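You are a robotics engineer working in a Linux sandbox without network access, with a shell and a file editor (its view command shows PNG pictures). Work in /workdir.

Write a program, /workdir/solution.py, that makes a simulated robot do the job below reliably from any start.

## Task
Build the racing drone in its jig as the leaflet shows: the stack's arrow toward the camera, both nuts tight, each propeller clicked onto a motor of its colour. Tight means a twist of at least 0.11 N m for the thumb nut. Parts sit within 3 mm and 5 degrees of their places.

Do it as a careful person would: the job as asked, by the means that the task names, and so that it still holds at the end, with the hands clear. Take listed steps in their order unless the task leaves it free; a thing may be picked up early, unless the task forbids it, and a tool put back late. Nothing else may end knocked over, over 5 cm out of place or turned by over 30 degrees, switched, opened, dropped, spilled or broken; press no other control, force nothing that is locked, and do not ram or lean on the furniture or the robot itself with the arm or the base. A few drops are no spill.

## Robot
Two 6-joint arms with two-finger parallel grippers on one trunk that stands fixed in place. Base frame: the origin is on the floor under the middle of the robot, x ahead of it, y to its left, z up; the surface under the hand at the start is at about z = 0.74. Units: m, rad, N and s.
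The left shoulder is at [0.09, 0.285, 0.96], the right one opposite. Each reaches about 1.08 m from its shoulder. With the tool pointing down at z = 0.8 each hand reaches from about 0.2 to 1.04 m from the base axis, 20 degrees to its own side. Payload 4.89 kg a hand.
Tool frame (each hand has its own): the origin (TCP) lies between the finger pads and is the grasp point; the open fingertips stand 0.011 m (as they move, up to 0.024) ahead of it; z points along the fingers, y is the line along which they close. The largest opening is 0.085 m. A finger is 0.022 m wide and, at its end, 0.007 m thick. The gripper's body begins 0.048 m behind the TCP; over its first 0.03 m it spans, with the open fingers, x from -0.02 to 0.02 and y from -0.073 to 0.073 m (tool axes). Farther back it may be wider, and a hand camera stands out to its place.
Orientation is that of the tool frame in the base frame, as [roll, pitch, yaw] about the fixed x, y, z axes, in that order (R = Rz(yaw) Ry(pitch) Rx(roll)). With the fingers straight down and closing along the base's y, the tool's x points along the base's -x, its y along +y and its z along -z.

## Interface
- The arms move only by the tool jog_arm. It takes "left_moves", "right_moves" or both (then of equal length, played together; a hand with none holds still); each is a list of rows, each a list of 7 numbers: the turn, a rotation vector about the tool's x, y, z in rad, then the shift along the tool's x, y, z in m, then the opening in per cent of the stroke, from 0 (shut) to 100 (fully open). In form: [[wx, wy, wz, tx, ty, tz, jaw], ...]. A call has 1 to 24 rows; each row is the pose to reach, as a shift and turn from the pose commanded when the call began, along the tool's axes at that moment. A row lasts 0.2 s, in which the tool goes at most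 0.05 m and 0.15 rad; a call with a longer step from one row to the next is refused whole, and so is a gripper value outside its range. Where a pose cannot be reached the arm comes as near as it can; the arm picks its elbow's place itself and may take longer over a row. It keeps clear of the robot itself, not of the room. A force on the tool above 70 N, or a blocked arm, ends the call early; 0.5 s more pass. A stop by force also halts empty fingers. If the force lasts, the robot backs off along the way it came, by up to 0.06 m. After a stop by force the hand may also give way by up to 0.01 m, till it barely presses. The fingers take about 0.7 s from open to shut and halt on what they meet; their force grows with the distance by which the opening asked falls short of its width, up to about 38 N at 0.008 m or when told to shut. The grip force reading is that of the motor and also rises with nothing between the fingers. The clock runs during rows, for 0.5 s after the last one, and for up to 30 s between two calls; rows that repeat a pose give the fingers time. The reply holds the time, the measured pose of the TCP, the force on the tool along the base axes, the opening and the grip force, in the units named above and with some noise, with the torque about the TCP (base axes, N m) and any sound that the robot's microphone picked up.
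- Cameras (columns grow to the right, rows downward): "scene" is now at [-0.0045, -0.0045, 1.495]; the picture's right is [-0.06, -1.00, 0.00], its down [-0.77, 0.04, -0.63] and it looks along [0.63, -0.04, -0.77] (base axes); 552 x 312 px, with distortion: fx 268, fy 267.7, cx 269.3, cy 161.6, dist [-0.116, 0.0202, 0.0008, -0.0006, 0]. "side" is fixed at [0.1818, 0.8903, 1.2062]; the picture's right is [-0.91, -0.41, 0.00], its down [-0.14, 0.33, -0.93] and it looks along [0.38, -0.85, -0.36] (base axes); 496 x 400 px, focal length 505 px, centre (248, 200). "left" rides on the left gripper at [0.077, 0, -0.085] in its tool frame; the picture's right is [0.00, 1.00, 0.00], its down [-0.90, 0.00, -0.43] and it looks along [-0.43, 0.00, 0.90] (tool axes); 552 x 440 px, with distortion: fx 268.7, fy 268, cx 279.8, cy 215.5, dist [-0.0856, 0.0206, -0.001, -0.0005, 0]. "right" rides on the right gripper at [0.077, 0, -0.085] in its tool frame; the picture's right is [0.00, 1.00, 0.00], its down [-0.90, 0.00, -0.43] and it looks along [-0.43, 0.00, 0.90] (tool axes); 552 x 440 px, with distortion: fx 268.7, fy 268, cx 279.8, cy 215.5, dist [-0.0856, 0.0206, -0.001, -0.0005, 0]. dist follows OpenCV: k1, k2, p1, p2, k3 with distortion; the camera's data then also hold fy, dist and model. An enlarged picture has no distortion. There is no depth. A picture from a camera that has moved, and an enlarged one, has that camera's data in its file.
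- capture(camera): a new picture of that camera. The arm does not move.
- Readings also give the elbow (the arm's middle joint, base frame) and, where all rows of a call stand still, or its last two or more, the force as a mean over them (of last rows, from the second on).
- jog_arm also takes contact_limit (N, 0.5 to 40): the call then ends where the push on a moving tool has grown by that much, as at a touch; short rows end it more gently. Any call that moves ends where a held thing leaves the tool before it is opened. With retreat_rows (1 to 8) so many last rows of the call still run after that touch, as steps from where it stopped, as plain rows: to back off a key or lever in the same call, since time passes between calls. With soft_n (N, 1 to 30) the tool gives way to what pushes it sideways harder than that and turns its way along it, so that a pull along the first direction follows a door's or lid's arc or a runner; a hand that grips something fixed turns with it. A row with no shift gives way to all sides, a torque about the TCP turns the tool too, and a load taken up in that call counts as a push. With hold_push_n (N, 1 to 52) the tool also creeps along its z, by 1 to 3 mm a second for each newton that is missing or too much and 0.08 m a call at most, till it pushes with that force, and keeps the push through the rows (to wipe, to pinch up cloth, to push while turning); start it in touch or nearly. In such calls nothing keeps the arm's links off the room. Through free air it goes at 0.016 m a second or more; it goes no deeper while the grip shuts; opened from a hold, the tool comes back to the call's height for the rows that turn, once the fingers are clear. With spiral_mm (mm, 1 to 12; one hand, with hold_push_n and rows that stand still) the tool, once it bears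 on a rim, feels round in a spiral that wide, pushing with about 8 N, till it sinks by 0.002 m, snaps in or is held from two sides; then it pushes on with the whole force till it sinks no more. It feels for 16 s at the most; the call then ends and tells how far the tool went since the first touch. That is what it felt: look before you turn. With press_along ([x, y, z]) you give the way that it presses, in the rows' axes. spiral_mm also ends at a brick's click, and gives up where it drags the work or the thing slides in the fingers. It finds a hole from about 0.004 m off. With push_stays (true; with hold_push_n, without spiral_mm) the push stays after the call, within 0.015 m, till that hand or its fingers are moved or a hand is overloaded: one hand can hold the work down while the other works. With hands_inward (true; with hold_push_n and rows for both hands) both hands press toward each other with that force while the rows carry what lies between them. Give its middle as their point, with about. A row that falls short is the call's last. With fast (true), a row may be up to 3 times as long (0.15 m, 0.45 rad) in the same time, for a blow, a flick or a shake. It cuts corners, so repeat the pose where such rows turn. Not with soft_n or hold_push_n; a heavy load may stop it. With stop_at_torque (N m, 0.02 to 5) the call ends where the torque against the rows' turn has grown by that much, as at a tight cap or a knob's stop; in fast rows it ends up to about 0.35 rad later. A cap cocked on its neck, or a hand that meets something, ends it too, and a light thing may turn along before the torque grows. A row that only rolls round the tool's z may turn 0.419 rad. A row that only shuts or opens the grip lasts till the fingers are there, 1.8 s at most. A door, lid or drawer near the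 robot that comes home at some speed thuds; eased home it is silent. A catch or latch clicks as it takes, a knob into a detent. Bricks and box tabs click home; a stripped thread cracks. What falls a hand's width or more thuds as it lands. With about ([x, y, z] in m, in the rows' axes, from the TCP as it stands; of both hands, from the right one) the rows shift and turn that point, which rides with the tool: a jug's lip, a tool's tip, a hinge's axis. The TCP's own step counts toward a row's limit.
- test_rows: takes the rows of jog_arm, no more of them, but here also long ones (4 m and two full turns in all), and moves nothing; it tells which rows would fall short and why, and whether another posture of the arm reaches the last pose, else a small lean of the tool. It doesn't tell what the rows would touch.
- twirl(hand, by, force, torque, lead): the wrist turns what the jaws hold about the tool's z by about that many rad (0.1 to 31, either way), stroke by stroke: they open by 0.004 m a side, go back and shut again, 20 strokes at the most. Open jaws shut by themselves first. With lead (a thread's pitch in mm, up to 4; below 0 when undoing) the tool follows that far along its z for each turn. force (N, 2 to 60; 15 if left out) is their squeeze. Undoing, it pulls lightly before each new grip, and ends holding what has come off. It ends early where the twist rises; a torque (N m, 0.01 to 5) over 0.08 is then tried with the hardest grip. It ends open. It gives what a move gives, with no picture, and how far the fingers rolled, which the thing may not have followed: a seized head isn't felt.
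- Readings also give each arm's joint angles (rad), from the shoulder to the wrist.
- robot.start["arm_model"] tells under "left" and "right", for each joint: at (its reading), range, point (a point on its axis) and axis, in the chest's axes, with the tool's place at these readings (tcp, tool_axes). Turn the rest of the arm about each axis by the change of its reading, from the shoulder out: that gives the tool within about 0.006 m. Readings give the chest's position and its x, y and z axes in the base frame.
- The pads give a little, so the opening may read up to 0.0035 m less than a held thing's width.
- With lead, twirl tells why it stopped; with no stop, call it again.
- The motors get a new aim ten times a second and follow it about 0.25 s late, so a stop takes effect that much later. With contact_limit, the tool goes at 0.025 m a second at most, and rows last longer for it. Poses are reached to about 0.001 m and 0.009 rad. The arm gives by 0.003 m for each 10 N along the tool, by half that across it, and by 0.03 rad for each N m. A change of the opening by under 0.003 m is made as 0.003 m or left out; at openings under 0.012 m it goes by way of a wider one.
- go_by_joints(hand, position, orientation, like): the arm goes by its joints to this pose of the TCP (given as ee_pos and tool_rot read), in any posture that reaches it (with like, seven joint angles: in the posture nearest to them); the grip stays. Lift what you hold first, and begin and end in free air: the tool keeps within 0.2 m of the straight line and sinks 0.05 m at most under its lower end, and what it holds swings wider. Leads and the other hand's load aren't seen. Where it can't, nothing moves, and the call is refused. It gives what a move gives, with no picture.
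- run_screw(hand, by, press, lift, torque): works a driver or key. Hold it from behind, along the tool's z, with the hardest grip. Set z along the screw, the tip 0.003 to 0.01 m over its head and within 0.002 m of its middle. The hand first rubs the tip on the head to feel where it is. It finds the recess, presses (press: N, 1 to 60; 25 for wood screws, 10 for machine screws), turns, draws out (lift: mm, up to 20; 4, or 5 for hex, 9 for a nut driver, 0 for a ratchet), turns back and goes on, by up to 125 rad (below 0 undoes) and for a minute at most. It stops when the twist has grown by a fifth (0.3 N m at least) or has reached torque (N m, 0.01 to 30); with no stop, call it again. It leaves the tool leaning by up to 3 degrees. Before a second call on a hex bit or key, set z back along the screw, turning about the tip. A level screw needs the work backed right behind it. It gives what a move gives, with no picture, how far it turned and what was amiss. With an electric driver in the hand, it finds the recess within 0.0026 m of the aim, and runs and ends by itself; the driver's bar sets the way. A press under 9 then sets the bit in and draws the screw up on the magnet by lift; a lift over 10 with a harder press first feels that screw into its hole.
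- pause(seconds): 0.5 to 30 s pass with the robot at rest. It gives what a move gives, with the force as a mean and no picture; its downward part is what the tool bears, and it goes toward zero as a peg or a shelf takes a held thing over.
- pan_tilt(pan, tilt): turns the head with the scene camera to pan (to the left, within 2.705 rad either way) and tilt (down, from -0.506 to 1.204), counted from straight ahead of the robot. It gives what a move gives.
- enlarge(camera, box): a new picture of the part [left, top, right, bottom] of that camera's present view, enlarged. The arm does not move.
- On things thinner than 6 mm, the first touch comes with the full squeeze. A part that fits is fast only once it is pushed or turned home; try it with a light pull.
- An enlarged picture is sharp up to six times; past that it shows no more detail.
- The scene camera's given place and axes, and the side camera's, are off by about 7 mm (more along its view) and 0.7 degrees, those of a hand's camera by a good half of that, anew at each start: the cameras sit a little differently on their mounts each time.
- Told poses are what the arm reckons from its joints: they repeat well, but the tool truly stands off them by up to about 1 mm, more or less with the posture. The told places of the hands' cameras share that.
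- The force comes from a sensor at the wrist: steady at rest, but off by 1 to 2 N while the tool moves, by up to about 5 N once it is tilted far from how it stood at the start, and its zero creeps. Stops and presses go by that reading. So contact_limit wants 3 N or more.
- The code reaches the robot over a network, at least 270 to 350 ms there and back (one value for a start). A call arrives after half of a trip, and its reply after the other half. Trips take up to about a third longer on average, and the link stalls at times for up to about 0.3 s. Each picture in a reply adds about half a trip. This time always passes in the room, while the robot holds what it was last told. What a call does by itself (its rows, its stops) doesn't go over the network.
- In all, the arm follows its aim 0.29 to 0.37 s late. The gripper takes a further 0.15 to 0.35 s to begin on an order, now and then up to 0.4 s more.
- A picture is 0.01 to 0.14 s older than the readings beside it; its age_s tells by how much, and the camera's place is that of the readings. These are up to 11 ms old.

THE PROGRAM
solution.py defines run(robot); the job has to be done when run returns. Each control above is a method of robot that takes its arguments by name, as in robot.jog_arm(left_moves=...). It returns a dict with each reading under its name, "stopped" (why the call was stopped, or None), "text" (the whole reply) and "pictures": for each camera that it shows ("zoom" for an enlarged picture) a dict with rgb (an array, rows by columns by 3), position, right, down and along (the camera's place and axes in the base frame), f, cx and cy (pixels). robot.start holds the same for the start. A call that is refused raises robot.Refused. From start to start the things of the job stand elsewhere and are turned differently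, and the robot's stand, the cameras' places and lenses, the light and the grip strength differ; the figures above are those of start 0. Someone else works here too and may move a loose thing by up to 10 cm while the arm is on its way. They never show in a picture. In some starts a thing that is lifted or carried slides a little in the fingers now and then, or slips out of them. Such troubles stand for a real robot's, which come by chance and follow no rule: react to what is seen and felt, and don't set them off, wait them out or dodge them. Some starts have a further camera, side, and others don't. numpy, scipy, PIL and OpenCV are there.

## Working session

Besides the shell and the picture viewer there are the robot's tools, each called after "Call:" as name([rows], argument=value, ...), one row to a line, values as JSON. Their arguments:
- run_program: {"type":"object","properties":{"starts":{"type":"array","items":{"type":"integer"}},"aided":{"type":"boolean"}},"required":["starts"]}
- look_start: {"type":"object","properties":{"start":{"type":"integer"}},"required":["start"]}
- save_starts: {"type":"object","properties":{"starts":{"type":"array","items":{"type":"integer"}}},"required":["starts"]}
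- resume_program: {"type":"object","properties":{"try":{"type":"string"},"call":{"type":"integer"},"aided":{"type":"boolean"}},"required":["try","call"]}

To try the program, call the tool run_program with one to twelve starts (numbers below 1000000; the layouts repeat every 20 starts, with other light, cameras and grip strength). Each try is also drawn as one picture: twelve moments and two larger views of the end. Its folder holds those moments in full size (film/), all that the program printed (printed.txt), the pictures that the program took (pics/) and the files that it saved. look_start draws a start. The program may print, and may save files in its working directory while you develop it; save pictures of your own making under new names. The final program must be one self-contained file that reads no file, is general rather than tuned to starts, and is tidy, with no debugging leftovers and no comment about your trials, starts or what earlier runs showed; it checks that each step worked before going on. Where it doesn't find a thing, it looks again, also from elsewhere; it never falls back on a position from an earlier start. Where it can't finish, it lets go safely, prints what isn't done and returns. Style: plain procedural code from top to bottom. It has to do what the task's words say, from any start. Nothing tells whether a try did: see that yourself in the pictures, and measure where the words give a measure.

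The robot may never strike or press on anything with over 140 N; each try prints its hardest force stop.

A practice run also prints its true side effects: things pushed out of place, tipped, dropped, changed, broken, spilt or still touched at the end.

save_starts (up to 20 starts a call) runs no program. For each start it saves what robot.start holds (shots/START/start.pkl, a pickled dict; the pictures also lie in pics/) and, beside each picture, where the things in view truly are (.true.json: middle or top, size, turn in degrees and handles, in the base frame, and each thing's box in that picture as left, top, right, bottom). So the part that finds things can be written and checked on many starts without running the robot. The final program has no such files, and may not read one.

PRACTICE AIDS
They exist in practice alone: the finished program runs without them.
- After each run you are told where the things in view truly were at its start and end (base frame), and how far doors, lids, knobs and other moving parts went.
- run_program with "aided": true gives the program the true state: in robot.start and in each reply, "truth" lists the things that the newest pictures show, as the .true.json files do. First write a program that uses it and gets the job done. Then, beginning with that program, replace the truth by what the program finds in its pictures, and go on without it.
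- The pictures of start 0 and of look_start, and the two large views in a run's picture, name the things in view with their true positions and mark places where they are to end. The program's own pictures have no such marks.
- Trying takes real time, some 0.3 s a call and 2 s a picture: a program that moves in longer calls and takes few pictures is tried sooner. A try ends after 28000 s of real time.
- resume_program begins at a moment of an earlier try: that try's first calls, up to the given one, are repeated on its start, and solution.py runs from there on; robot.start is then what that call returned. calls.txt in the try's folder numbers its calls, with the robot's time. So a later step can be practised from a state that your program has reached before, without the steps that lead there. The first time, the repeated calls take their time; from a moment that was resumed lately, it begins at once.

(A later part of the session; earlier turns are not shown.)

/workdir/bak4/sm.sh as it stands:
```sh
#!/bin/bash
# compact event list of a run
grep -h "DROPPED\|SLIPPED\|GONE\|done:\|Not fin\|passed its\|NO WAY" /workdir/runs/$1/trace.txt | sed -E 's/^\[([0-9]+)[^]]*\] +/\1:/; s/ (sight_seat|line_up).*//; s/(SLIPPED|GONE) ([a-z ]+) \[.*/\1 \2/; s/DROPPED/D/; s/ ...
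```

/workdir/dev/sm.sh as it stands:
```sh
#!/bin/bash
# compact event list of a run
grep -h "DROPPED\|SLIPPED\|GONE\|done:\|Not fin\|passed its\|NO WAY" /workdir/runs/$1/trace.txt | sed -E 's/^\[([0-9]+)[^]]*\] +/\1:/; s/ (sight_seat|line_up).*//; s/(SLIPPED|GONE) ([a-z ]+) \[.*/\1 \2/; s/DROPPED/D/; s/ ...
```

Call:
run_program(starts=[40,46,49,50,51,54,56,57,58,59,41,52])

```text
start 40: the program ran to its end; ended at 1136 s after 392 calls; force stops 0; side effects: none; picture: runs/016_start40/film.png
truly, at the start (base frame, m): red motor arm middle [0.447, 0.275, 0.756], turned 100.0 degrees; blue motor arm middle [0.572, 0.277, 0.756], turned 79.0 degrees; red motor arm middle [0.647, 0.276, 0.756], turned 74.0 degrees; blue motor arm middle [0.612, 0.168, 0.756], turned 179.0 degrees; mid plate middle [0.748, -0.232, 0.766], turned 155.0 degrees; top plate middle [0.823, -0.233, 0.754], turned 152.0 degrees; flight stack middle [0.731, 0.32, 0.746], turned -130.0 degrees; flight camera middle [0.732, 0.41, 0.751], turned -21.0 degrees; red racing propeller middle [0.491, -0.209, 0.761], turned 84.0 degrees; blue racing propeller middle [0.578, -0.225, 0.761], turned 77.0 degrees; red racing propeller middle [0.535, -0.217, 0.761], turned 82.0 degrees; blue racing propeller middle [0.621, -0.233, 0.761], turned 80.0 degrees; thumb nut middle [0.499, 0.174, 0.746], turned -96.0 degrees; thumb nut middle [0.581, -0.323, 0.746], turned -139.0 degrees; propeller stand middle [0.556, -0.221, 0.751], turned -100.0 degrees; bottom plate middle [0.622, 0.015, 0.776], turned -90.0 degrees
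truly, at the end (base frame, m): red motor arm middle [0.572, 0.068, 0.771], turned 137.0 degrees; blue motor arm middle [0.573, -0.039, 0.771], turned -135.0 degrees; red motor arm middle [0.682, -0.038, 0.771], turned -44.0 degrees; blue motor arm middle [0.681, 0.07, 0.771], turned 45.0 degrees; mid plate middle [0.624, 0.015, 0.775], turned -90.0 degrees; top plate middle [0.627, 0.015, 0.792], turned 90.0 degrees; flight stack middle [0.627, 0.015, 0.77], turned -90.0 degrees; flight camera middle [0.563, 0.015, 0.775], turned -90.0 degrees; red racing propeller middle [0.719, -0.074, 0.785], turned -44.0 degrees; blue racing propeller middle [0.717, 0.106, 0.785], turned 46.0 degrees; red racing propeller middle [0.535, 0.104, 0.785], turned -43.0 degrees; blue racing propeller middle [0.537, -0.075, 0.785], turned 44.0 degrees; thumb nut middle [0.587, 0.015, 0.798], turned 161.0 degrees; thumb nut middle [0.667, 0.015, 0.798], turned -99.0 degrees; shirt tub middle [0.582, -0.765, 0.782], turned -180.0 degrees
real 2612 cpu 158 sim 1135.5 calls 392

start 46: the program ran to its end; ended at 1120 s after 399 calls; force stops 0; side effects: none; picture: runs/016_start46/film.png
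truly, at the start (base frame, m): red motor arm middle [0.338, 0.15, 0.756], turned 74.0 degrees; blue motor arm middle [0.401, 0.378, 0.756], turned -143.0 degrees; red motor arm middle [0.712, 0.343, 0.756], turned -118.0 degrees; blue motor arm middle [0.467, 0.201, 0.756], turned -50.0 degrees; mid plate middle [0.61, -0.358, 0.766], turned 42.0 degrees; top plate middle [0.677, -0.299, 0.754], turned -152.0 degrees; flight stack middle [0.356, 0.006, 0.746], turned -131.0 degrees; flight camera middle [0.586, 0.123, 0.751], turned -59.0 degrees; red racing propeller middle [0.367, -0.305, 0.761], turned 94.0 degrees; blue racing propeller middle [0.455, -0.305, 0.761], turned 87.0 degrees; red racing propeller middle [0.411, -0.305, 0.761], turned 92.0 degrees; blue racing propeller middle [0.499, -0.305, 0.761], turned 90.0 degrees; thumb nut middle [0.514, -0.201, 0.746], turned -50.0 degrees; thumb nut middle [0.656, 0.088, 0.746], turned -21.0 degrees; plate rest middle [0.636, -0.321, 0.746], turned -62.0 degrees; propeller stand middle [0.433, -0.305, 0.751], turned -90.0 degrees
truly, at the end (base frame, m): red motor arm middle [0.582, -0.088, 0.771], turned -44.0 degrees; blue motor arm middle [0.581, 0.02, 0.771], turned 45.0 degrees; red motor arm middle [0.472, 0.019, 0.771], turned 136.0 degrees; blue motor arm middle [0.473, -0.089, 0.771], turned -135.0 degrees; mid plate middle [0.524, -0.035, 0.775], turned -90.0 degrees; top plate middle [0.527, -0.035, 0.792], turned -90.0 degrees; flight stack middle [0.526, -0.035, 0.77], turned -90.0 degrees; flight camera middle [0.462, -0.036, 0.775], turned -90.0 degrees; red racing propeller middle [0.435, 0.054, 0.785], turned 136.0 degrees; blue racing propeller middle [0.437, -0.126, 0.785], turned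 -135.0 degrees; red racing propeller middle [0.619, -0.124, 0.785], turned 136.0 degrees; blue racing propeller middle [0.617, 0.057, 0.785], turned -134.0 degrees; thumb nut middle [0.487, -0.035, 0.798], turned -66.0 degrees; thumb nut middle [0.567, -0.035, 0.798], turned -88.0 degrees; shirt tub middle [0.482, -0.815, 0.782], turned -180.0 degrees; propeller stand middle [0.432, -0.305, 0.751], turned -90.0 degrees
real 2608 cpu 173 sim 1119.8 calls 399

start 49: the program ran to its end; ended at 1081 s after 394 calls; force stops 0; side effects: none; picture: runs/016_start49/film.png
truly, at the start (base frame, m): red motor arm middle [0.601, 0.33, 0.756], turned -175.0 degrees; blue motor arm middle [0.489, 0.106, 0.756], turned 171.0 degrees; red motor arm middle [0.63, 0.216, 0.756], turned -38.0 degrees; blue motor arm middle [0.456, 0.249, 0.756], turned -6.0 degrees; mid plate middle [0.551, -0.378, 0.766], turned 179.0 degrees; top plate middle [0.636, -0.382, 0.754], turned 179.0 degrees; flight stack middle [0.625, 0.069, 0.746], turned -13.0 degrees; flight camera middle [0.333, 0.142, 0.751], turned -130.0 degrees; red racing propeller middle [0.301, -0.277, 0.761], turned 97.0 degrees; blue racing propeller middle [0.388, -0.272, 0.761], turned 90.0 degrees; red racing propeller middle [0.345, -0.275, 0.761], turned 95.0 degrees; blue racing propeller middle [0.432, -0.27, 0.761], turned 93.0 degrees; thumb nut middle [0.335, 0.213, 0.746], turned -20.0 degrees; thumb nut middle [0.384, 0.141, 0.746], turned -151.0 degrees; racing drone leaflet middle [0.769, -0.086, 0.873], turned -90.0 degrees; bottom plate middle [0.472, -0.085, 0.776], turned -90.0 degrees
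truly, at the end (base frame, m): red motor arm middle [0.423, -0.031, 0.771], turned 136.0 degrees; blue motor arm middle [0.531, -0.031, 0.771], turned 46.0 degrees; red motor arm middle [0.531, -0.139, 0.771], turned -46.0 degrees; blue motor arm middle [0.424, -0.14, 0.771], turned -134.0 degrees; mid plate middle [0.474, -0.085, 0.775], turned -90.0 degrees; top plate middle [0.477, -0.085, 0.792], turned -90.0 degrees; flight stack middle [0.478, -0.085, 0.77], turned -90.0 degrees; flight camera middle [0.413, -0.085, 0.775], turned -89.0 degrees; red racing propeller middle [0.567, -0.176, 0.785], turned 134.0 degrees; blue racing propeller middle [0.567, 0.006, 0.785], turned 46.0 degrees; red racing propeller middle [0.386, 0.005, 0.785], turned 136.0 degrees; blue racing propeller middle [0.388, -0.177, 0.785], turned -134.0 degrees; thumb nut middle [0.437, -0.085, 0.798], turned -94.0 degrees; thumb nut middle [0.517, -0.085, 0.798], turned -172.0 degrees; shirt tub middle [0.432, -0.865, 0.782], turned -180.0 degrees; plate rest middle [0.589, -0.382, 0.746], turned -91.0 degrees
real 2425 cpu 114 sim 1081.0 calls 394

start 50: the program ran to its end; ended at 1109 s after 414 calls; force stops 0; side effects: none; picture: runs/016_start50/film.png
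truly, at the start (base frame, m): red motor arm middle [0.533, 0.094, 0.756], turned 171.0 degrees; blue motor arm middle [0.457, 0.234, 0.756], turned 48.0 degrees; red motor arm middle [0.757, 0.271, 0.756], turned -106.0 degrees; blue motor arm middle [0.498, 0.027, 0.756], turned 0.0 degrees; mid plate middle [0.584, -0.267, 0.764], turned -75.0 degrees; top plate middle [0.714, -0.39, 0.754], turned -177.0 degrees; flight stack middle [0.652, 0.112, 0.746], turned -124.0 degrees; flight camera middle [0.67, 0.044, 0.751], turned -176.0 degrees; red racing propeller middle [0.421, -0.39, 0.761], turned 94.0 degrees; blue racing propeller middle [0.509, -0.39, 0.761], turned 87.0 degrees; red racing propeller middle [0.465, -0.39, 0.761], turned 92.0 degrees; blue racing propeller middle [0.553, -0.39, 0.761], turned 90.0 degrees; thumb nut middle [0.387, -0.18, 0.746], turned 29.0 degrees; thumb nut middle [0.387, -0.296, 0.746], turned 11.0 degrees; plate rest middle [0.667, -0.392, 0.746], turned -87.0 degrees; propeller stand middle [0.487, -0.39, 0.751], turned -90.0 degrees
truly, at the end (base frame, m): red motor arm middle [0.523, -0.081, 0.771], turned 136.0 degrees; blue motor arm middle [0.631, -0.08, 0.771], turned 46.0 degrees; red motor arm middle [0.632, -0.188, 0.771], turned -44.0 degrees; blue motor arm middle [0.524, -0.189, 0.771], turned -134.0 degrees; mid plate middle [0.574, -0.135, 0.775], turned -90.0 degrees; top plate middle [0.577, -0.135, 0.792], turned -90.0 degrees; flight stack middle [0.577, -0.135, 0.77], turned -90.0 degrees; flight camera middle [0.513, -0.136, 0.775], turned -90.0 degrees; red racing propeller middle [0.485, -0.046, 0.785], turned 136.0 degrees; blue racing propeller middle [0.488, -0.226, 0.785], turned -134.0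 degrees; red racing propeller middle [0.669, -0.224, 0.785], turned 136.0 degrees; blue racing propeller middle [0.666, -0.043, 0.785], turned -134.0 degrees; thumb nut middle [0.617, -0.134, 0.798], turned 36.0 degrees; thumb nut middle [0.537, -0.135, 0.798], turned -27.0 degrees; propeller stand middle [0.488, -0.39, 0.751], turned -90.0 degrees; plate rest middle [0.667, -0.392, 0.746], turned -87.0 degrees
real 2477 cpu 126 sim 1108.9 calls 414

start 51: the program ran to its end; ended at 1098 s after 394 calls; force stops 0; side effects: none; picture: runs/016_start51/film.png
truly, at the start (base frame, m): red motor arm middle [0.397, 0.256, 0.756], turned 112.0 degrees; blue motor arm middle [0.69, 0.339, 0.756], turned -16.0 degrees; red motor arm middle [0.642, 0.255, 0.756], turned 10.0 degrees; blue motor arm middle [0.577, 0.446, 0.756], turned -98.0 degrees; mid plate middle [0.683, -0.252, 0.766], turned 168.0 degrees; top plate middle [0.765, -0.273, 0.754], turned 168.0 degrees; flight stack middle [0.524, 0.288, 0.746], turned 85.0 degrees; flight camera middle [0.719, 0.168, 0.751], turned 12.0 degrees; red racing propeller middle [0.465, -0.245, 0.761], turned 71.0 degrees; blue racing propeller middle [0.546, -0.28, 0.761], turned 64.0 degrees; red racing propeller middle [0.506, -0.262, 0.761], turned 69.0 degrees; blue racing propeller middle [0.586, -0.297, 0.761], turned 67.0 degrees; thumb nut middle [0.565, 0.184, 0.746], turned -112.0 degrees; thumb nut middle [0.391, -0.201, 0.746], turned -111.0 degrees; bottom plate middle [0.571, 0.015, 0.776], turned -90.0 degrees; propeller stand middle [0.526, -0.271, 0.751], turned -113.0 degrees
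truly, at the end (base frame, m): red motor arm middle [0.522, 0.068, 0.771], turned 137.0 degrees; blue motor arm middle [0.524, -0.039, 0.771], turned -135.0 degrees; red motor arm middle [0.632, -0.038, 0.771], turned -44.0 degrees; blue motor arm middle [0.631, 0.07, 0.771], turned 45.0 degrees; mid plate middle [0.574, 0.015, 0.775], turned -90.0 degrees; top plate middle [0.577, 0.015, 0.792], turned 90.0 degrees; flight stack middle [0.577, 0.015, 0.77], turned -90.0 degrees; flight camera middle [0.513, 0.014, 0.775], turned -90.0 degrees; red racing propeller middle [0.485, 0.104, 0.785], turned -44.0 degrees; blue racing propeller middle [0.668, 0.107, 0.785], turned 45.0 degrees; red racing propeller middle [0.67, -0.073, 0.785], turned -51.0 degrees; blue racing propeller middle [0.487, -0.075, 0.785], turned 45.0 degrees; thumb nut middle [0.617, 0.016, 0.798], turned -111.0 degrees; thumb nut middle [0.537, 0.015, 0.798], turned 159.0 degrees; shirt tub middle [0.532, -0.765, 0.782], turned -180.0 degrees; propeller stand middle [0.527, -0.272, 0.751], turned -113.0 degrees
real 2484 cpu 126 sim 1097.6 calls 394

start 54: the program ran to its end; ended at 1106 s after 421 calls; force stops 0; side effects: none; picture: runs/016_start54/film.png
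truly, at the start (base frame, m): red motor arm middle [0.318, 0.037, 0.756], turned 27.0 degrees; blue motor arm middle [0.357, 0.231, 0.756], turned 84.0 degrees; red motor arm middle [0.532, 0.163, 0.756], turned 83.0 degrees; blue motor arm middle [0.433, 0.133, 0.756], turned -93.0 degrees; mid plate middle [0.628, -0.376, 0.765], turned -8.0 degrees; top plate middle [0.722, -0.336, 0.754], turned 169.0 degrees; flight stack middle [0.553, 0.305, 0.746], turned -14.0 degrees; flight camera middle [0.46, 0.278, 0.751], turned -31.0 degrees; red racing propeller middle [0.299, -0.275, 0.761], turned 78.0 degrees; blue racing propeller middle [0.384, -0.299, 0.761], turned 71.0 degrees; red racing propeller middle [0.341, -0.287, 0.761], turned 76.0 degrees; blue racing propeller middle [0.426, -0.311, 0.761], turned 74.0 degrees; thumb nut middle [0.299, -0.381, 0.746], turned -103.0 degrees; thumb nut middle [0.567, 0.064, 0.746], turned 112.0 degrees; plate rest middle [0.676, -0.327, 0.746], turned -101.0 degrees; racing drone leaflet middle [0.762, -0.037, 0.873], turned -91.0 degrees
truly, at the end (base frame, m): red motor arm middle [0.532, -0.139, 0.771], turned -44.0 degrees; blue motor arm middle [0.532, -0.032, 0.771], turned 44.0 degrees; red motor arm middle [0.423, -0.031, 0.771], turned 135.0 degrees; blue motor arm middle [0.424, -0.139, 0.771], turned -134.0 degrees; mid plate middle [0.474, -0.085, 0.775], turned -91.0 degrees; top plate middle [0.478, -0.085, 0.792], turned 90.0 degrees; flight stack middle [0.478, -0.086, 0.77], turned -91.0 degrees; flight camera middle [0.413, -0.085, 0.775], turned -91.0 degrees; red racing propeller middle [0.569, -0.175, 0.785], turned -44.0 degrees; blue racing propeller middle [0.568, 0.004, 0.785],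 turned 44.0 degrees; red racing propeller middle [0.387, 0.005, 0.785], turned -44.0 degrees; blue racing propeller middle [0.388, -0.176, 0.785], turned 46.0 degrees; thumb nut middle [0.517, -0.085, 0.798], turned -101.0 degrees; thumb nut middle [0.437, -0.085, 0.798], turned 57.0 degrees; shirt tub middle [0.432, -0.865, 0.782], turned -180.0 degrees; propeller stand middle [0.363, -0.293, 0.751], turned -106.0 degrees
real 2519 cpu 116 sim 1105.6 calls 421

start 56: the program ran to its end; ended at 1204 s after 486 calls; force stops 0; side effects: none; picture: runs/016_start56/film.png
truly, at the start (base frame, m): red motor arm middle [0.444, 0.151, 0.756], turned 34.0 degrees; blue motor arm middle [0.467, 0.388, 0.756], turned -83.0 degrees; red motor arm middle [0.604, 0.226, 0.756], turned -180.0 degrees; blue motor arm middle [0.629, 0.38, 0.756], turned -69.0 degrees; mid plate middle [0.696, -0.268, 0.766], turned -151.0 degrees; top plate middle [0.771, -0.229, 0.754], turned -151.0 degrees; flight stack middle [0.537, 0.352, 0.746], turned 100.0 degrees; flight camera middle [0.41, 0.306, 0.751], turned 109.0 degrees; red racing propeller middle [0.418, -0.264, 0.761], turned 85.0 degrees; blue racing propeller middle [0.504, -0.278, 0.761], turned 78.0 degrees; red racing propeller middle [0.461, -0.271, 0.761], turned 83.0 degrees; blue racing propeller middle [0.548, -0.286, 0.761], turned 81.0 degrees; thumb nut middle [0.59, -0.151, 0.746], turned -19.0 degrees; thumb nut middle [0.371, 0.247, 0.746], turned -136.0 degrees; plate rest middle [0.73, -0.252, 0.746], turned -61.0 degrees; propeller stand middle [0.483, -0.275, 0.751], turned -99.0 degrees
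truly, at the end (base frame, m): red motor arm middle [0.632, -0.038, 0.771], turned -44.0 degrees; blue motor arm middle [0.631, 0.07, 0.771], turned 45.0 degrees; red motor arm middle [0.523, 0.069, 0.771], turned 136.0 degrees; blue motor arm middle [0.523, -0.038, 0.771], turned -135.0 degrees; mid plate middle [0.574, 0.015, 0.775], turned -90.0 degrees; top plate middle [0.577, 0.015, 0.792], turned -90.0 degrees; flight stack middle [0.577, 0.015, 0.77], turned -90.0 degrees; flight camera middle [0.513, 0.015, 0.775], turned -90.0 degrees; red racing propeller middle [0.669, -0.074, 0.785], turned -45.0 degrees; blue racing propeller middle [0.667, 0.106, 0.785], turned 45.0 degrees; red racing propeller middle [0.485, 0.104, 0.785], turned -43.0 degrees; blue racing propeller middle [0.487, -0.074, 0.785], turned 45.0 degrees; thumb nut middle [0.537, 0.015, 0.798], turned -83.0 degrees; thumb nut middle [0.617, 0.016, 0.798], turned 171.0 degrees; shirt tub middle [0.532, -0.765, 0.782], turned -180.0 degrees; propeller stand middle [0.483, -0.275, 0.751], turned -99.0 degrees
real 2812 cpu 118 sim 1203.5 calls 486

start 57: the program ran to its end; ended at 1055 s after 401 calls; force stops 0; side effects: none; picture: runs/016_start57/film.png
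truly, at the start (base frame, m): red motor arm middle [0.318, 0.028, 0.756], turned 105.0 degrees; blue motor arm middle [0.357, 0.28, 0.756], turned 111.0 degrees; red motor arm middle [0.673, 0.358, 0.756], turned -162.0 degrees; blue motor arm middle [0.491, 0.447, 0.756], turned 180.0 degrees; mid plate middle [0.556, -0.247, 0.766], turned -174.0 degrees; top plate middle [0.641, -0.24, 0.754], turned -174.0 degrees; flight stack middle [0.454, 0.2, 0.746], turned -91.0 degrees; flight camera middle [0.481, 0.268, 0.751], turned 93.0 degrees; red racing propeller middle [0.293, -0.189, 0.761], turned 99.0 degrees; blue racing propeller middle [0.38, -0.181, 0.761], turned 92.0 degrees; red racing propeller middle [0.336, -0.185, 0.761], turned 97.0 degrees; blue racing propeller middle [0.424, -0.177, 0.761], turned 95.0 degrees; thumb nut middle [0.358, 0.177, 0.746], turned -13.0 degrees; thumb nut middle [0.526, -0.136, 0.746], turned 8.0 degrees; bottom plate middle [0.472, 0.015, 0.776], turned -90.0 degrees; racing drone leaflet middle [0.764, 0.055, 0.873], turned -89.0 degrees
truly, at the end (base frame, m): red motor arm middle [0.423, 0.069, 0.771], turned 136.0 degrees; blue motor arm middle [0.423, -0.039, 0.771], turned -135.0 degrees; red motor arm middle [0.532, -0.039, 0.771], turned -45.0 degrees; blue motor arm middle [0.532, 0.069, 0.771], turned 45.0 degrees; mid plate middle [0.474, 0.015, 0.775], turned -90.0 degrees; top plate middle [0.477, 0.015, 0.792], turned -90.0 degrees; flight stack middle [0.477, 0.015, 0.77], turned -90.0 degrees; flight camera middle [0.413, 0.015, 0.775], turned -90.0 degrees; red racing propeller middle [0.568, -0.075, 0.785], turned -45.0 degrees; blue racing propeller middle [0.568, 0.106, 0.785], turned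 50.0 degrees; red racing propeller middle [0.386, 0.105, 0.785], turned 136.0 degrees; blue racing propeller middle [0.387, -0.075, 0.785], turned 46.0 degrees; thumb nut middle [0.437, 0.015, 0.798], turned -82.0 degrees; thumb nut middle [0.517, 0.015, 0.798], turned 0.0 degrees; shirt tub middle [0.432, -0.765, 0.782], turned -180.0 degrees
real 2418 cpu 118 sim 1054.5 calls 401

start 58: the program ran to its end; ended at 1041 s after 389 calls; force stops 0; side effects: none; picture: runs/016_start58/film.png
truly, at the start (base frame, m): red motor arm middle [0.359, 0.249, 0.756], turned -74.0 degrees; blue motor arm middle [0.437, 0.243, 0.756], turned 92.0 degrees; red motor arm middle [0.617, 0.258, 0.756], turned -85.0 degrees; blue motor arm middle [0.389, 0.103, 0.756], turned 25.0 degrees; mid plate middle [0.613, -0.358, 0.766], turned -3.0 degrees; top plate middle [0.688, -0.319, 0.754], turned -173.0 degrees; flight stack middle [0.523, 0.12, 0.746], turned -72.0 degrees; flight camera middle [0.562, 0.324, 0.751], turned -128.0 degrees; red racing propeller middle [0.393, -0.368, 0.761], turned 117.0 degrees; blue racing propeller middle [0.474, -0.334, 0.761], turned 110.0 degrees; red racing propeller middle [0.433, -0.351, 0.761], turned 115.0 degrees; blue racing propeller middle [0.514, -0.316, 0.761], turned 113.0 degrees; thumb nut middle [0.354, -0.02, 0.746], turned 76.0 degrees; thumb nut middle [0.629, 0.11, 0.746], turned -12.0 degrees; plate rest middle [0.641, -0.325, 0.746], turned -83.0 degrees; racing drone leaflet middle [0.791, 0.011, 0.873], turned -90.0 degrees
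truly, at the end (base frame, m): red motor arm middle [0.581, -0.089, 0.771], turned -45.0 degrees; blue motor arm middle [0.474, -0.089, 0.771], turned -135.0 degrees; red motor arm middle [0.473, 0.018, 0.771], turned 136.0 degrees; blue motor arm middle [0.581, 0.019, 0.771], turned 45.0 degrees; mid plate middle [0.524, -0.035, 0.775], turned -90.0 degrees; top plate middle [0.528, -0.035, 0.792], turned -90.0 degrees; flight stack middle [0.527, -0.035, 0.77], turned -90.0 degrees; flight camera middle [0.463, -0.035, 0.775], turned -90.0 degrees; red racing propeller middle [0.435, 0.054, 0.785], turned 136.0 degrees; blue racing propeller middle [0.618, 0.056, 0.785], turned -135.0 degrees; red racing propeller middle [0.618, -0.126, 0.785], turned 135.0 degrees; blue racing propeller middle [0.437, -0.125, 0.785], turned -135.0 degrees; thumb nut middle [0.567, -0.035, 0.798], turned 30.0 degrees; thumb nut middle [0.487, -0.035, 0.798], turned -180.0 degrees; shirt tub middle [0.482, -0.815, 0.782], turned -180.0 degrees; propeller stand middle [0.453, -0.342, 0.751], turned -67.0 degrees
real 2369 cpu 136 sim 1041.2 calls 389

start 59: the program ran to its end; ended at 1109 s after 419 calls; force stops 0; side effects: none; picture: runs/016_start59/film.png
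truly, at the start (base frame, m): red motor arm middle [0.246, 0.249, 0.756], turned 72.0 degrees; blue motor arm middle [0.526, 0.394, 0.756], turned 27.0 degrees; red motor arm middle [0.363, 0.32, 0.756], turned -104.0 degrees; blue motor arm middle [0.456, 0.267, 0.756], turned 72.0 degrees; mid plate middle [0.562, -0.193, 0.766], turned 154.0 degrees; top plate middle [0.637, -0.232, 0.754], turned 154.0 degrees; flight stack middle [0.253, 0.092, 0.746], turned -33.0 degrees; flight camera middle [0.329, 0.218, 0.751], turned -30.0 degrees; red racing propeller middle [0.319, -0.299, 0.761], turned 130.0 degrees; blue racing propeller middle [0.39, -0.248, 0.761], turned 123.0 degrees; red racing propeller middle [0.355, -0.273, 0.761], turned 128.0 degrees; blue racing propeller middle [0.426, -0.222, 0.761], turned 126.0 degrees; thumb nut middle [0.438, -0.124, 0.746], turned 50.0 degrees; thumb nut middle [0.441, 0.162, 0.746], turned 39.0 degrees; plate rest middle [0.595, -0.212, 0.746], turned -116.0 degrees; bottom plate middle [0.422, 0.015, 0.776], turned -90.0 degrees
truly, at the end (base frame, m): red motor arm middle [0.373, 0.069, 0.771], turned 136.0 degrees; blue motor arm middle [0.374, -0.039, 0.771], turned -134.0 degrees; red motor arm middle [0.482, -0.038, 0.771], turned -44.0 degrees; blue motor arm middle [0.482, 0.069, 0.771], turned 45.0 degrees; mid plate middle [0.424, 0.015, 0.775], turned -90.0 degrees; top plate middle [0.427, 0.015, 0.792], turned 90.0 degrees; flight stack middle [0.427, 0.015, 0.77], turned -90.0 degrees; flight camera middle [0.363, 0.015, 0.775], turned -90.0 degrees; red racing propeller middle [0.519, -0.075, 0.785], turned 136.0 degrees; blue racing propeller middle [0.518, 0.106, 0.785], turned -135.0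 degrees; red racing propeller middle [0.336, 0.105, 0.785], turned -44.0 degrees; blue racing propeller middle [0.338, -0.076, 0.785], turned -134.0 degrees; thumb nut middle [0.467, 0.015, 0.798], turned -20.0 degrees; thumb nut middle [0.387, 0.015, 0.798], turned -7.0 degrees; shirt tub middle [0.382, -0.765, 0.782], turned -180.0 degrees; propeller stand middle [0.373, -0.26, 0.751], turned -54.0 degrees
real 2499 cpu 135 sim 1109.3 calls 419

start 41: the program ran to its end; ended at 1135 s after 427 calls; force stops 0; side effects: none; picture: runs/016_start41/film.png
truly, at the start (base frame, m): red motor arm middle [0.369, 0.288, 0.756], turned -101.0 degrees; blue motor arm middle [0.622, 0.461, 0.756], turned -97.0 degrees; red motor arm middle [0.62, 0.345, 0.756], turned -177.0 degrees; blue motor arm middle [0.544, 0.228, 0.756], turned 111.0 degrees; mid plate middle [0.553, -0.171, 0.766], turned 3.0 degrees; top plate middle [0.633, -0.264, 0.754], turned 175.0 degrees; flight stack middle [0.493, 0.369, 0.746], turned 62.0 degrees; flight camera middle [0.396, 0.176, 0.751], turned 134.0 degrees; red racing propeller middle [0.299, -0.222, 0.761], turned 108.0 degrees; blue racing propeller middle [0.385, -0.201, 0.761], turned 101.0 degrees; red racing propeller middle [0.342, -0.211, 0.761], turned 106.0 degrees; blue racing propeller middle [0.427, -0.191, 0.761], turned 104.0 degrees; thumb nut middle [0.286, -0.022, 0.746], turned -80.0 degrees; thumb nut middle [0.293, 0.304, 0.746], turned -103.0 degrees; racing drone leaflet middle [0.744, 0.058, 0.873], turned -90.0 degrees; plate rest middle [0.586, -0.26, 0.746], turned -95.0 degrees
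truly, at the end (base frame, m): red motor arm middle [0.531, -0.04, 0.771], turned -46.0 degrees; blue motor arm middle [0.423, -0.038, 0.771], turned -136.0 degrees; red motor arm middle [0.423, 0.069, 0.771], turned 136.0 degrees; blue motor arm middle [0.532, 0.069, 0.771], turned 45.0 degrees; mid plate middle [0.474, 0.015, 0.775], turned -90.0 degrees; top plate middle [0.477, 0.015, 0.792], turned 90.0 degrees; flight stack middle [0.477, 0.015, 0.77], turned -90.0 degrees; flight camera middle [0.413, 0.015, 0.775], turned -91.0 degrees; red racing propeller middle [0.386, 0.104, 0.785], turned -44.0 degrees; blue racing propeller middle [0.569, 0.105, 0.785], turned 45.0 degrees; red racing propeller middle [0.567, -0.076, 0.785], turned 134.0 degrees; blue racing propeller middle [0.386, -0.074, 0.785], turned 44.0 degrees; thumb nut middle [0.437, 0.015, 0.798], turned 157.0 degrees; thumb nut middle [0.517, 0.015, 0.798], turned -156.0 degrees; shirt tub middle [0.432, -0.765, 0.782], turned -180.0 degrees; plate rest middle [0.586, -0.26, 0.746], turned -95.0 degrees
real 2507 cpu 114 sim 1134.6 calls 427

start 52: the program ran to its end; ended at 2011 s after 447 calls; force stops 0; side effects: none; picture: runs/016_start52/film.png
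truly, at the start (base frame, m): red motor arm middle [0.344, 0.063, 0.756], turned 80.0 degrees; blue motor arm middle [0.357, 0.257, 0.756], turned -64.0 degrees; red motor arm middle [0.53, 0.126, 0.756], turned 87.0 degrees; blue motor arm middle [0.644, 0.253, 0.756], turned -158.0 degrees; mid plate middle [0.524, -0.323, 0.763], turned -173.0 degrees; top plate middle [0.636, -0.358, 0.754], turned -160.0 degrees; flight stack middle [0.611, 0.131, 0.746], turned -49.0 degrees; flight camera middle [0.615, 0.062, 0.751], turned -119.0 degrees; red racing propeller middle [0.315, -0.354, 0.761], turned 125.0 degrees; blue racing propeller middle [0.39, -0.308, 0.761], turned 118.0 degrees; red racing propeller middle [0.352, -0.331, 0.761], turned 123.0 degrees; blue racing propeller middle [0.428, -0.285, 0.761], turned 121.0 degrees; thumb nut middle [0.413, 0.12, 0.746], turned 171.0 degrees; thumb nut middle [0.349, 0.159, 0.746], turned -134.0 degrees; bottom plate middle [0.472, -0.085, 0.776], turned -90.0 degrees; racing drone leaflet middle [0.77, -0.058, 0.873], turned -90.0 degrees
truly, at the end (base frame, m): red motor arm middle [0.423, -0.032, 0.772], turned 136.0 degrees; blue motor arm middle [0.423, -0.139, 0.772], turned -136.0 degrees; red motor arm middle [0.532, -0.139, 0.772], turned -44.0 degrees; blue motor arm middle [0.531, -0.031, 0.772], turned 46.0 degrees; mid plate middle [0.474, -0.085, 0.776], turned -90.0 degrees; top plate middle [0.477, -0.085, 0.793], turned -90.0 degrees; flight stack middle [0.477, -0.085, 0.77], turned -91.0 degrees; flight camera middle [0.412, -0.085, 0.775], turned -90.0 degrees; red racing propeller middle [0.315, -0.354, 0.761], turned 125.0 degrees; blue racing propeller middle [0.39, -0.308,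 0.761], turned 118.0 degrees; red racing propeller middle [0.352, -0.331, 0.761], turned 123.0 degrees; blue racing propeller middle [0.428, -0.285, 0.761], turned 121.0 degrees; thumb nut middle [0.518, -0.086, 0.799], turned 164.0 degrees; thumb nut middle [0.437, -0.085, 0.798], turned 151.0 degrees; bottom plate middle [0.472, -0.085, 0.777], turned -90.0 degrees; racing drone leaflet middle [0.77, -0.058, 0.873], turned -90.0 degrees
^^^^^^^^^^^^^^^^^^^^^^
  File "solution.py", line 1806, in fit
    make_fast(world, hand, part, anchors, offset)
    ~~~~~~~~~^^^^^^^^^^^^^^^^^^^^^^^^^^^^^^^^^^^^
  File "solution.py", line 1756, in make_fast
    part["fastened"] = tighten(hand)
                       ~~~~~~~^^^^^^
  File "solution.py", line 1703, in tighten
    reply = hand["robot"].twirl(hand=hand["name"], by=31, force=15, torque=NUT_TORQUE, lead=NUT_PITCH)
  File "solution.py", line 1861, in call
    if s.t > s.limit: raise RuntimeError("watchdog")
                      ^^^^^^^^^^^^^^^^^^^^^^^^^^^^^^
RuntimeError: watchdog

real 4287 cpu 185 sim 2010.8 calls 447
```

```bash
cd /workdir/dev; for s in 40 46 49 50 51 54 56 57 58 59 41 52; do echo "== $s"; ./sm.sh 016_start$s; done; echo; grep -n "twirl\|done:" ../runs/016_start52/trace.txt | cut -c1-260 | tail -50
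```

```text
== 40
49:+blue arm 79:+red arm 103:+blue arm 130:+red arm 157:+mid 182:+stack 207:+camera 233:+top 264:+nut 291:+nut 315:+blue prop 342:+red prop 366:+red prop 391:+blue prop 
== 46
56:+blue arm 79:+red arm 112:+blue arm 139:+red arm 166:+mid 191:+stack 213:+camera 240:+top 266:+nut 292:+nut 319:+blue prop 343:+red prop 371:+red prop 398:+blue prop 
== 49
49:+blue arm 75:+red arm 102:+blue arm 125:+red arm 152:+mid 175:+stack 198:+camera 225:+top 253:+nut 290:+nut 316:+blue prop 342:+red prop 367:+red prop 393:+blue prop 
== 50
48:+blue arm 90:+red arm 116:+blue arm 144:+red arm 172:+mid 197:+stack 226:+camera 255:+top 282:+nut 307:+nut 332:+blue prop 360:+red prop 385:+red prop 413:+blue prop 
== 51
46:+blue arm 68:+red arm 91:+blue arm 118:+red arm 151:+mid 176:+stack 202:+camera 227:+top 265:+nut 291:+nut 316:+blue prop 341:+red prop 367:+red prop 393:+blue prop 
== 54
50:+blue arm 74:+red arm 96:+blue arm 122:+red arm 150:+mid 175:+stack 198:+camera 222:+top 254:+nut 321:+nut 346:+blue prop 373:+red prop 397:+red prop 420:+blue prop 
== 56
46:+blue arm 69:+red arm 91:+blue arm 113:+red arm 143:+mid 169:+stack 194:+camera 280:SLIPPED top 318:+top 347:+nut 376:+nut 406:+blue prop 430:+red prop 461:+red prop 485:+blue prop 
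== 57
48:+blue arm 71:+red arm 94:+blue arm 117:+red arm 146:+mid 180:+stack 206:+camera 234:+top 261:+nut 300:+nut 327:+blue prop 351:+red prop 374:+red prop 400:+blue prop 
== 58
51:+blue arm 73:+red arm 98:+blue arm 123:+red arm 150:+mid 175:+stack 199:+camera 227:+top 255:+nut 284:+nut 310:+blue prop 334:+red prop 359:+red prop 388:+blue prop 
== 59
58:+blue arm 82:+red arm 104:+blue arm 157:+red arm 188:+mid 213:+stack 236:+camera 263:+top 290:+nut 318:+nut 342:+blue prop 368:+red prop 394:+red prop 418:+blue prop 
== 41
46:+blue arm 86:+red arm 108:+blue arm 131:+red arm 158:+mid 182:+stack 204:+camera 231:+top 259:+nut 325:+nut 351:+blue prop 377:+red prop 403:+red prop 426:+blue prop 
== 52
48:+blue arm 72:+red arm 98:+blue arm 108:SLIPPED red arm 140:SLIPPED red arm 168:+red arm 197:+mid 222:+stack 245:+camera 273:+top 303:+nut 313:SLIPPED nut 

125:[245 503s] done: camera
143:[273 551s] done: top plate
158:[296]    twirl: fingers rolled: 18.5 | strokes: 7
159:[296 682s] twirl [ 0.4369 -0.0839  0.8249] 0.0256 [-0.6  0.1  0.2]
160:[297]    twirl: fingers rolled: 15.708 | strokes: 6
161:[297 743s] twirl [ 0.4369 -0.084   0.8227] 0.0256 [-0.4  0.3  0.7]
162:[298]    twirl: fingers rolled: 3.962 | strokes: 4 | stopped: the twist at the wrist rose to the torque asked for
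163:[298 778s] twirl [ 0.4374 -0.0842  0.8225] 0.026 [-0.4  0.   0.6]
167:[303 783s] done: nut
192:[366]    twirl: fingers rolled: 18.5 | strokes: 7
193:[366 985s] twirl [ 0.5179 -0.0846  0.8267] 0.0256 [-0.2  0.1  0.5]
194:[367]    twirl: fingers rolled: 12.566 | strokes: 5
195:[367 1051s] twirl [ 0.5191 -0.085   0.827 ] 0.0264 [-0.4  0.4 -0.1]
196:[368]    twirl: fingers rolled: 0.0 | strokes: 0 | stopped: the grip shut on nothing
197:[368 1053s] twirl [ 0.5189 -0.0856  0.8299] 0.0 [-0.6  0.1  0.2]
203:[379]    twirl: fingers rolled: 17.977 | strokes: 7
204:[379 1140s] twirl [ 0.5176 -0.0845  0.8254] 0.0256 [-0.6  0.   0.1]
205:[380]    twirl: fingers rolled: 15.708 | strokes: 6
206:[380 1200s] twirl [ 0.5166 -0.084   0.8277] 0.0256 [-0.8  0.5  0.2]
207:[381]    twirl: fingers rolled: 0.0 | strokes: 0 | stopped: the jaws are shut, and hold nothing
208:[381 1204s] twirl [ 0.5159 -0.086   0.8296] 0.0 [-0.3 -0.1  0.3]
214:[392]    twirl: fingers rolled: 17.977 | strokes: 7
215:[392 1289s] twirl [ 0.5169 -0.0851  0.8266] 0.0256 [-0.5  0.  -0.2]
216:[393]    twirl: fingers rolled: 15.708 | strokes: 6
217:[393 1350s] twirl [ 0.5165 -0.085   0.8283] 0.0256 [-0.6  0.4 -0.1]
218:[394]    twirl: fingers rolled: 0.0 | strokes: 0 | stopped: the grip shut on nothing
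219:[394 1352s] twirl [ 0.5166 -0.085   0.8293] 0.0 [-1.2  0.2  1.5]
225:[407]    twirl: fingers rolled: 17.977 | strokes: 7
226:[407 1444s] twirl [ 0.5176 -0.0855  0.8244] 0.0256 [ 0.2 -0.1  0.4]
227:[408]    twirl: fingers rolled: 15.708 | strokes: 6
228:[408 1504s] twirl [ 0.5174 -0.0854  0.8257] 0.0256 [ 0.8  0.  -0.1]
229:[409]    twirl: fingers rolled: 9.425 | strokes: 4 | stopped: the grip shut on nothing
230:[409 1553s] twirl [ 0.5183 -0.0869  0.829 ] 0.0 [0.5 0.  0.1]
236:[420]    twirl: fingers rolled: 17.977 | strokes: 7
237:[420 1637s] twirl [ 0.5181 -0.0864  0.8225] 0.0256 [ 0.2 -0.3  0.1]
238:[421]    twirl: fingers rolled: 15.708 | strokes: 6
239:[421 1697s] twirl [ 0.5181 -0.0862  0.8235] 0.0256 [ 0.3  0.  -0.5]
240:[422]    twirl: fingers rolled: 15.708 | strokes: 6
241:[422 1759s] twirl [ 0.5182 -0.0858  0.8264] 0.0252 [ 0.5 -0.1 -0.2]
242:[423]    twirl: fingers rolled: 0.0 | strokes: 0 | stopped: the grip shut on nothing
243:[423 1776s] twirl [ 0.5186 -0.0872  0.8286] 0.0 [ 0.5  0.1 -0.4]
249:[434]    twirl: fingers rolled: 17.977 | strokes: 7
250:[434 1858s] twirl [ 0.5178 -0.0852  0.8261] 0.0256 [0.5 0.4 0.2]
251:[435]    twirl: fingers rolled: 15.708 | strokes: 6
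252:[435 1924s] twirl [ 0.5177 -0.0861  0.8264] 0.0256 [0.2 0.2 0. ]
253:[436]    twirl: fingers rolled: 0.0 | strokes: 0 | stopped: the grip shut on nothing
254:[436 1926s] twirl [ 0.5171 -0.0863  0.8285] 0.0 [0.2 0.3 0.5]
260:[447]    twirl: fingers rolled: 17.977 | strokes: 7
261:[447 2011s] twirl [ 0.5183 -0.0861  0.8226] 0.0256 [ 0.3 -0.2 -0.4]
279:    reply = hand["robot"].twirl(hand=hand["name"], by=31, force=15, torque=NUT_TORQUE, lead=NUT_PITCH)
```

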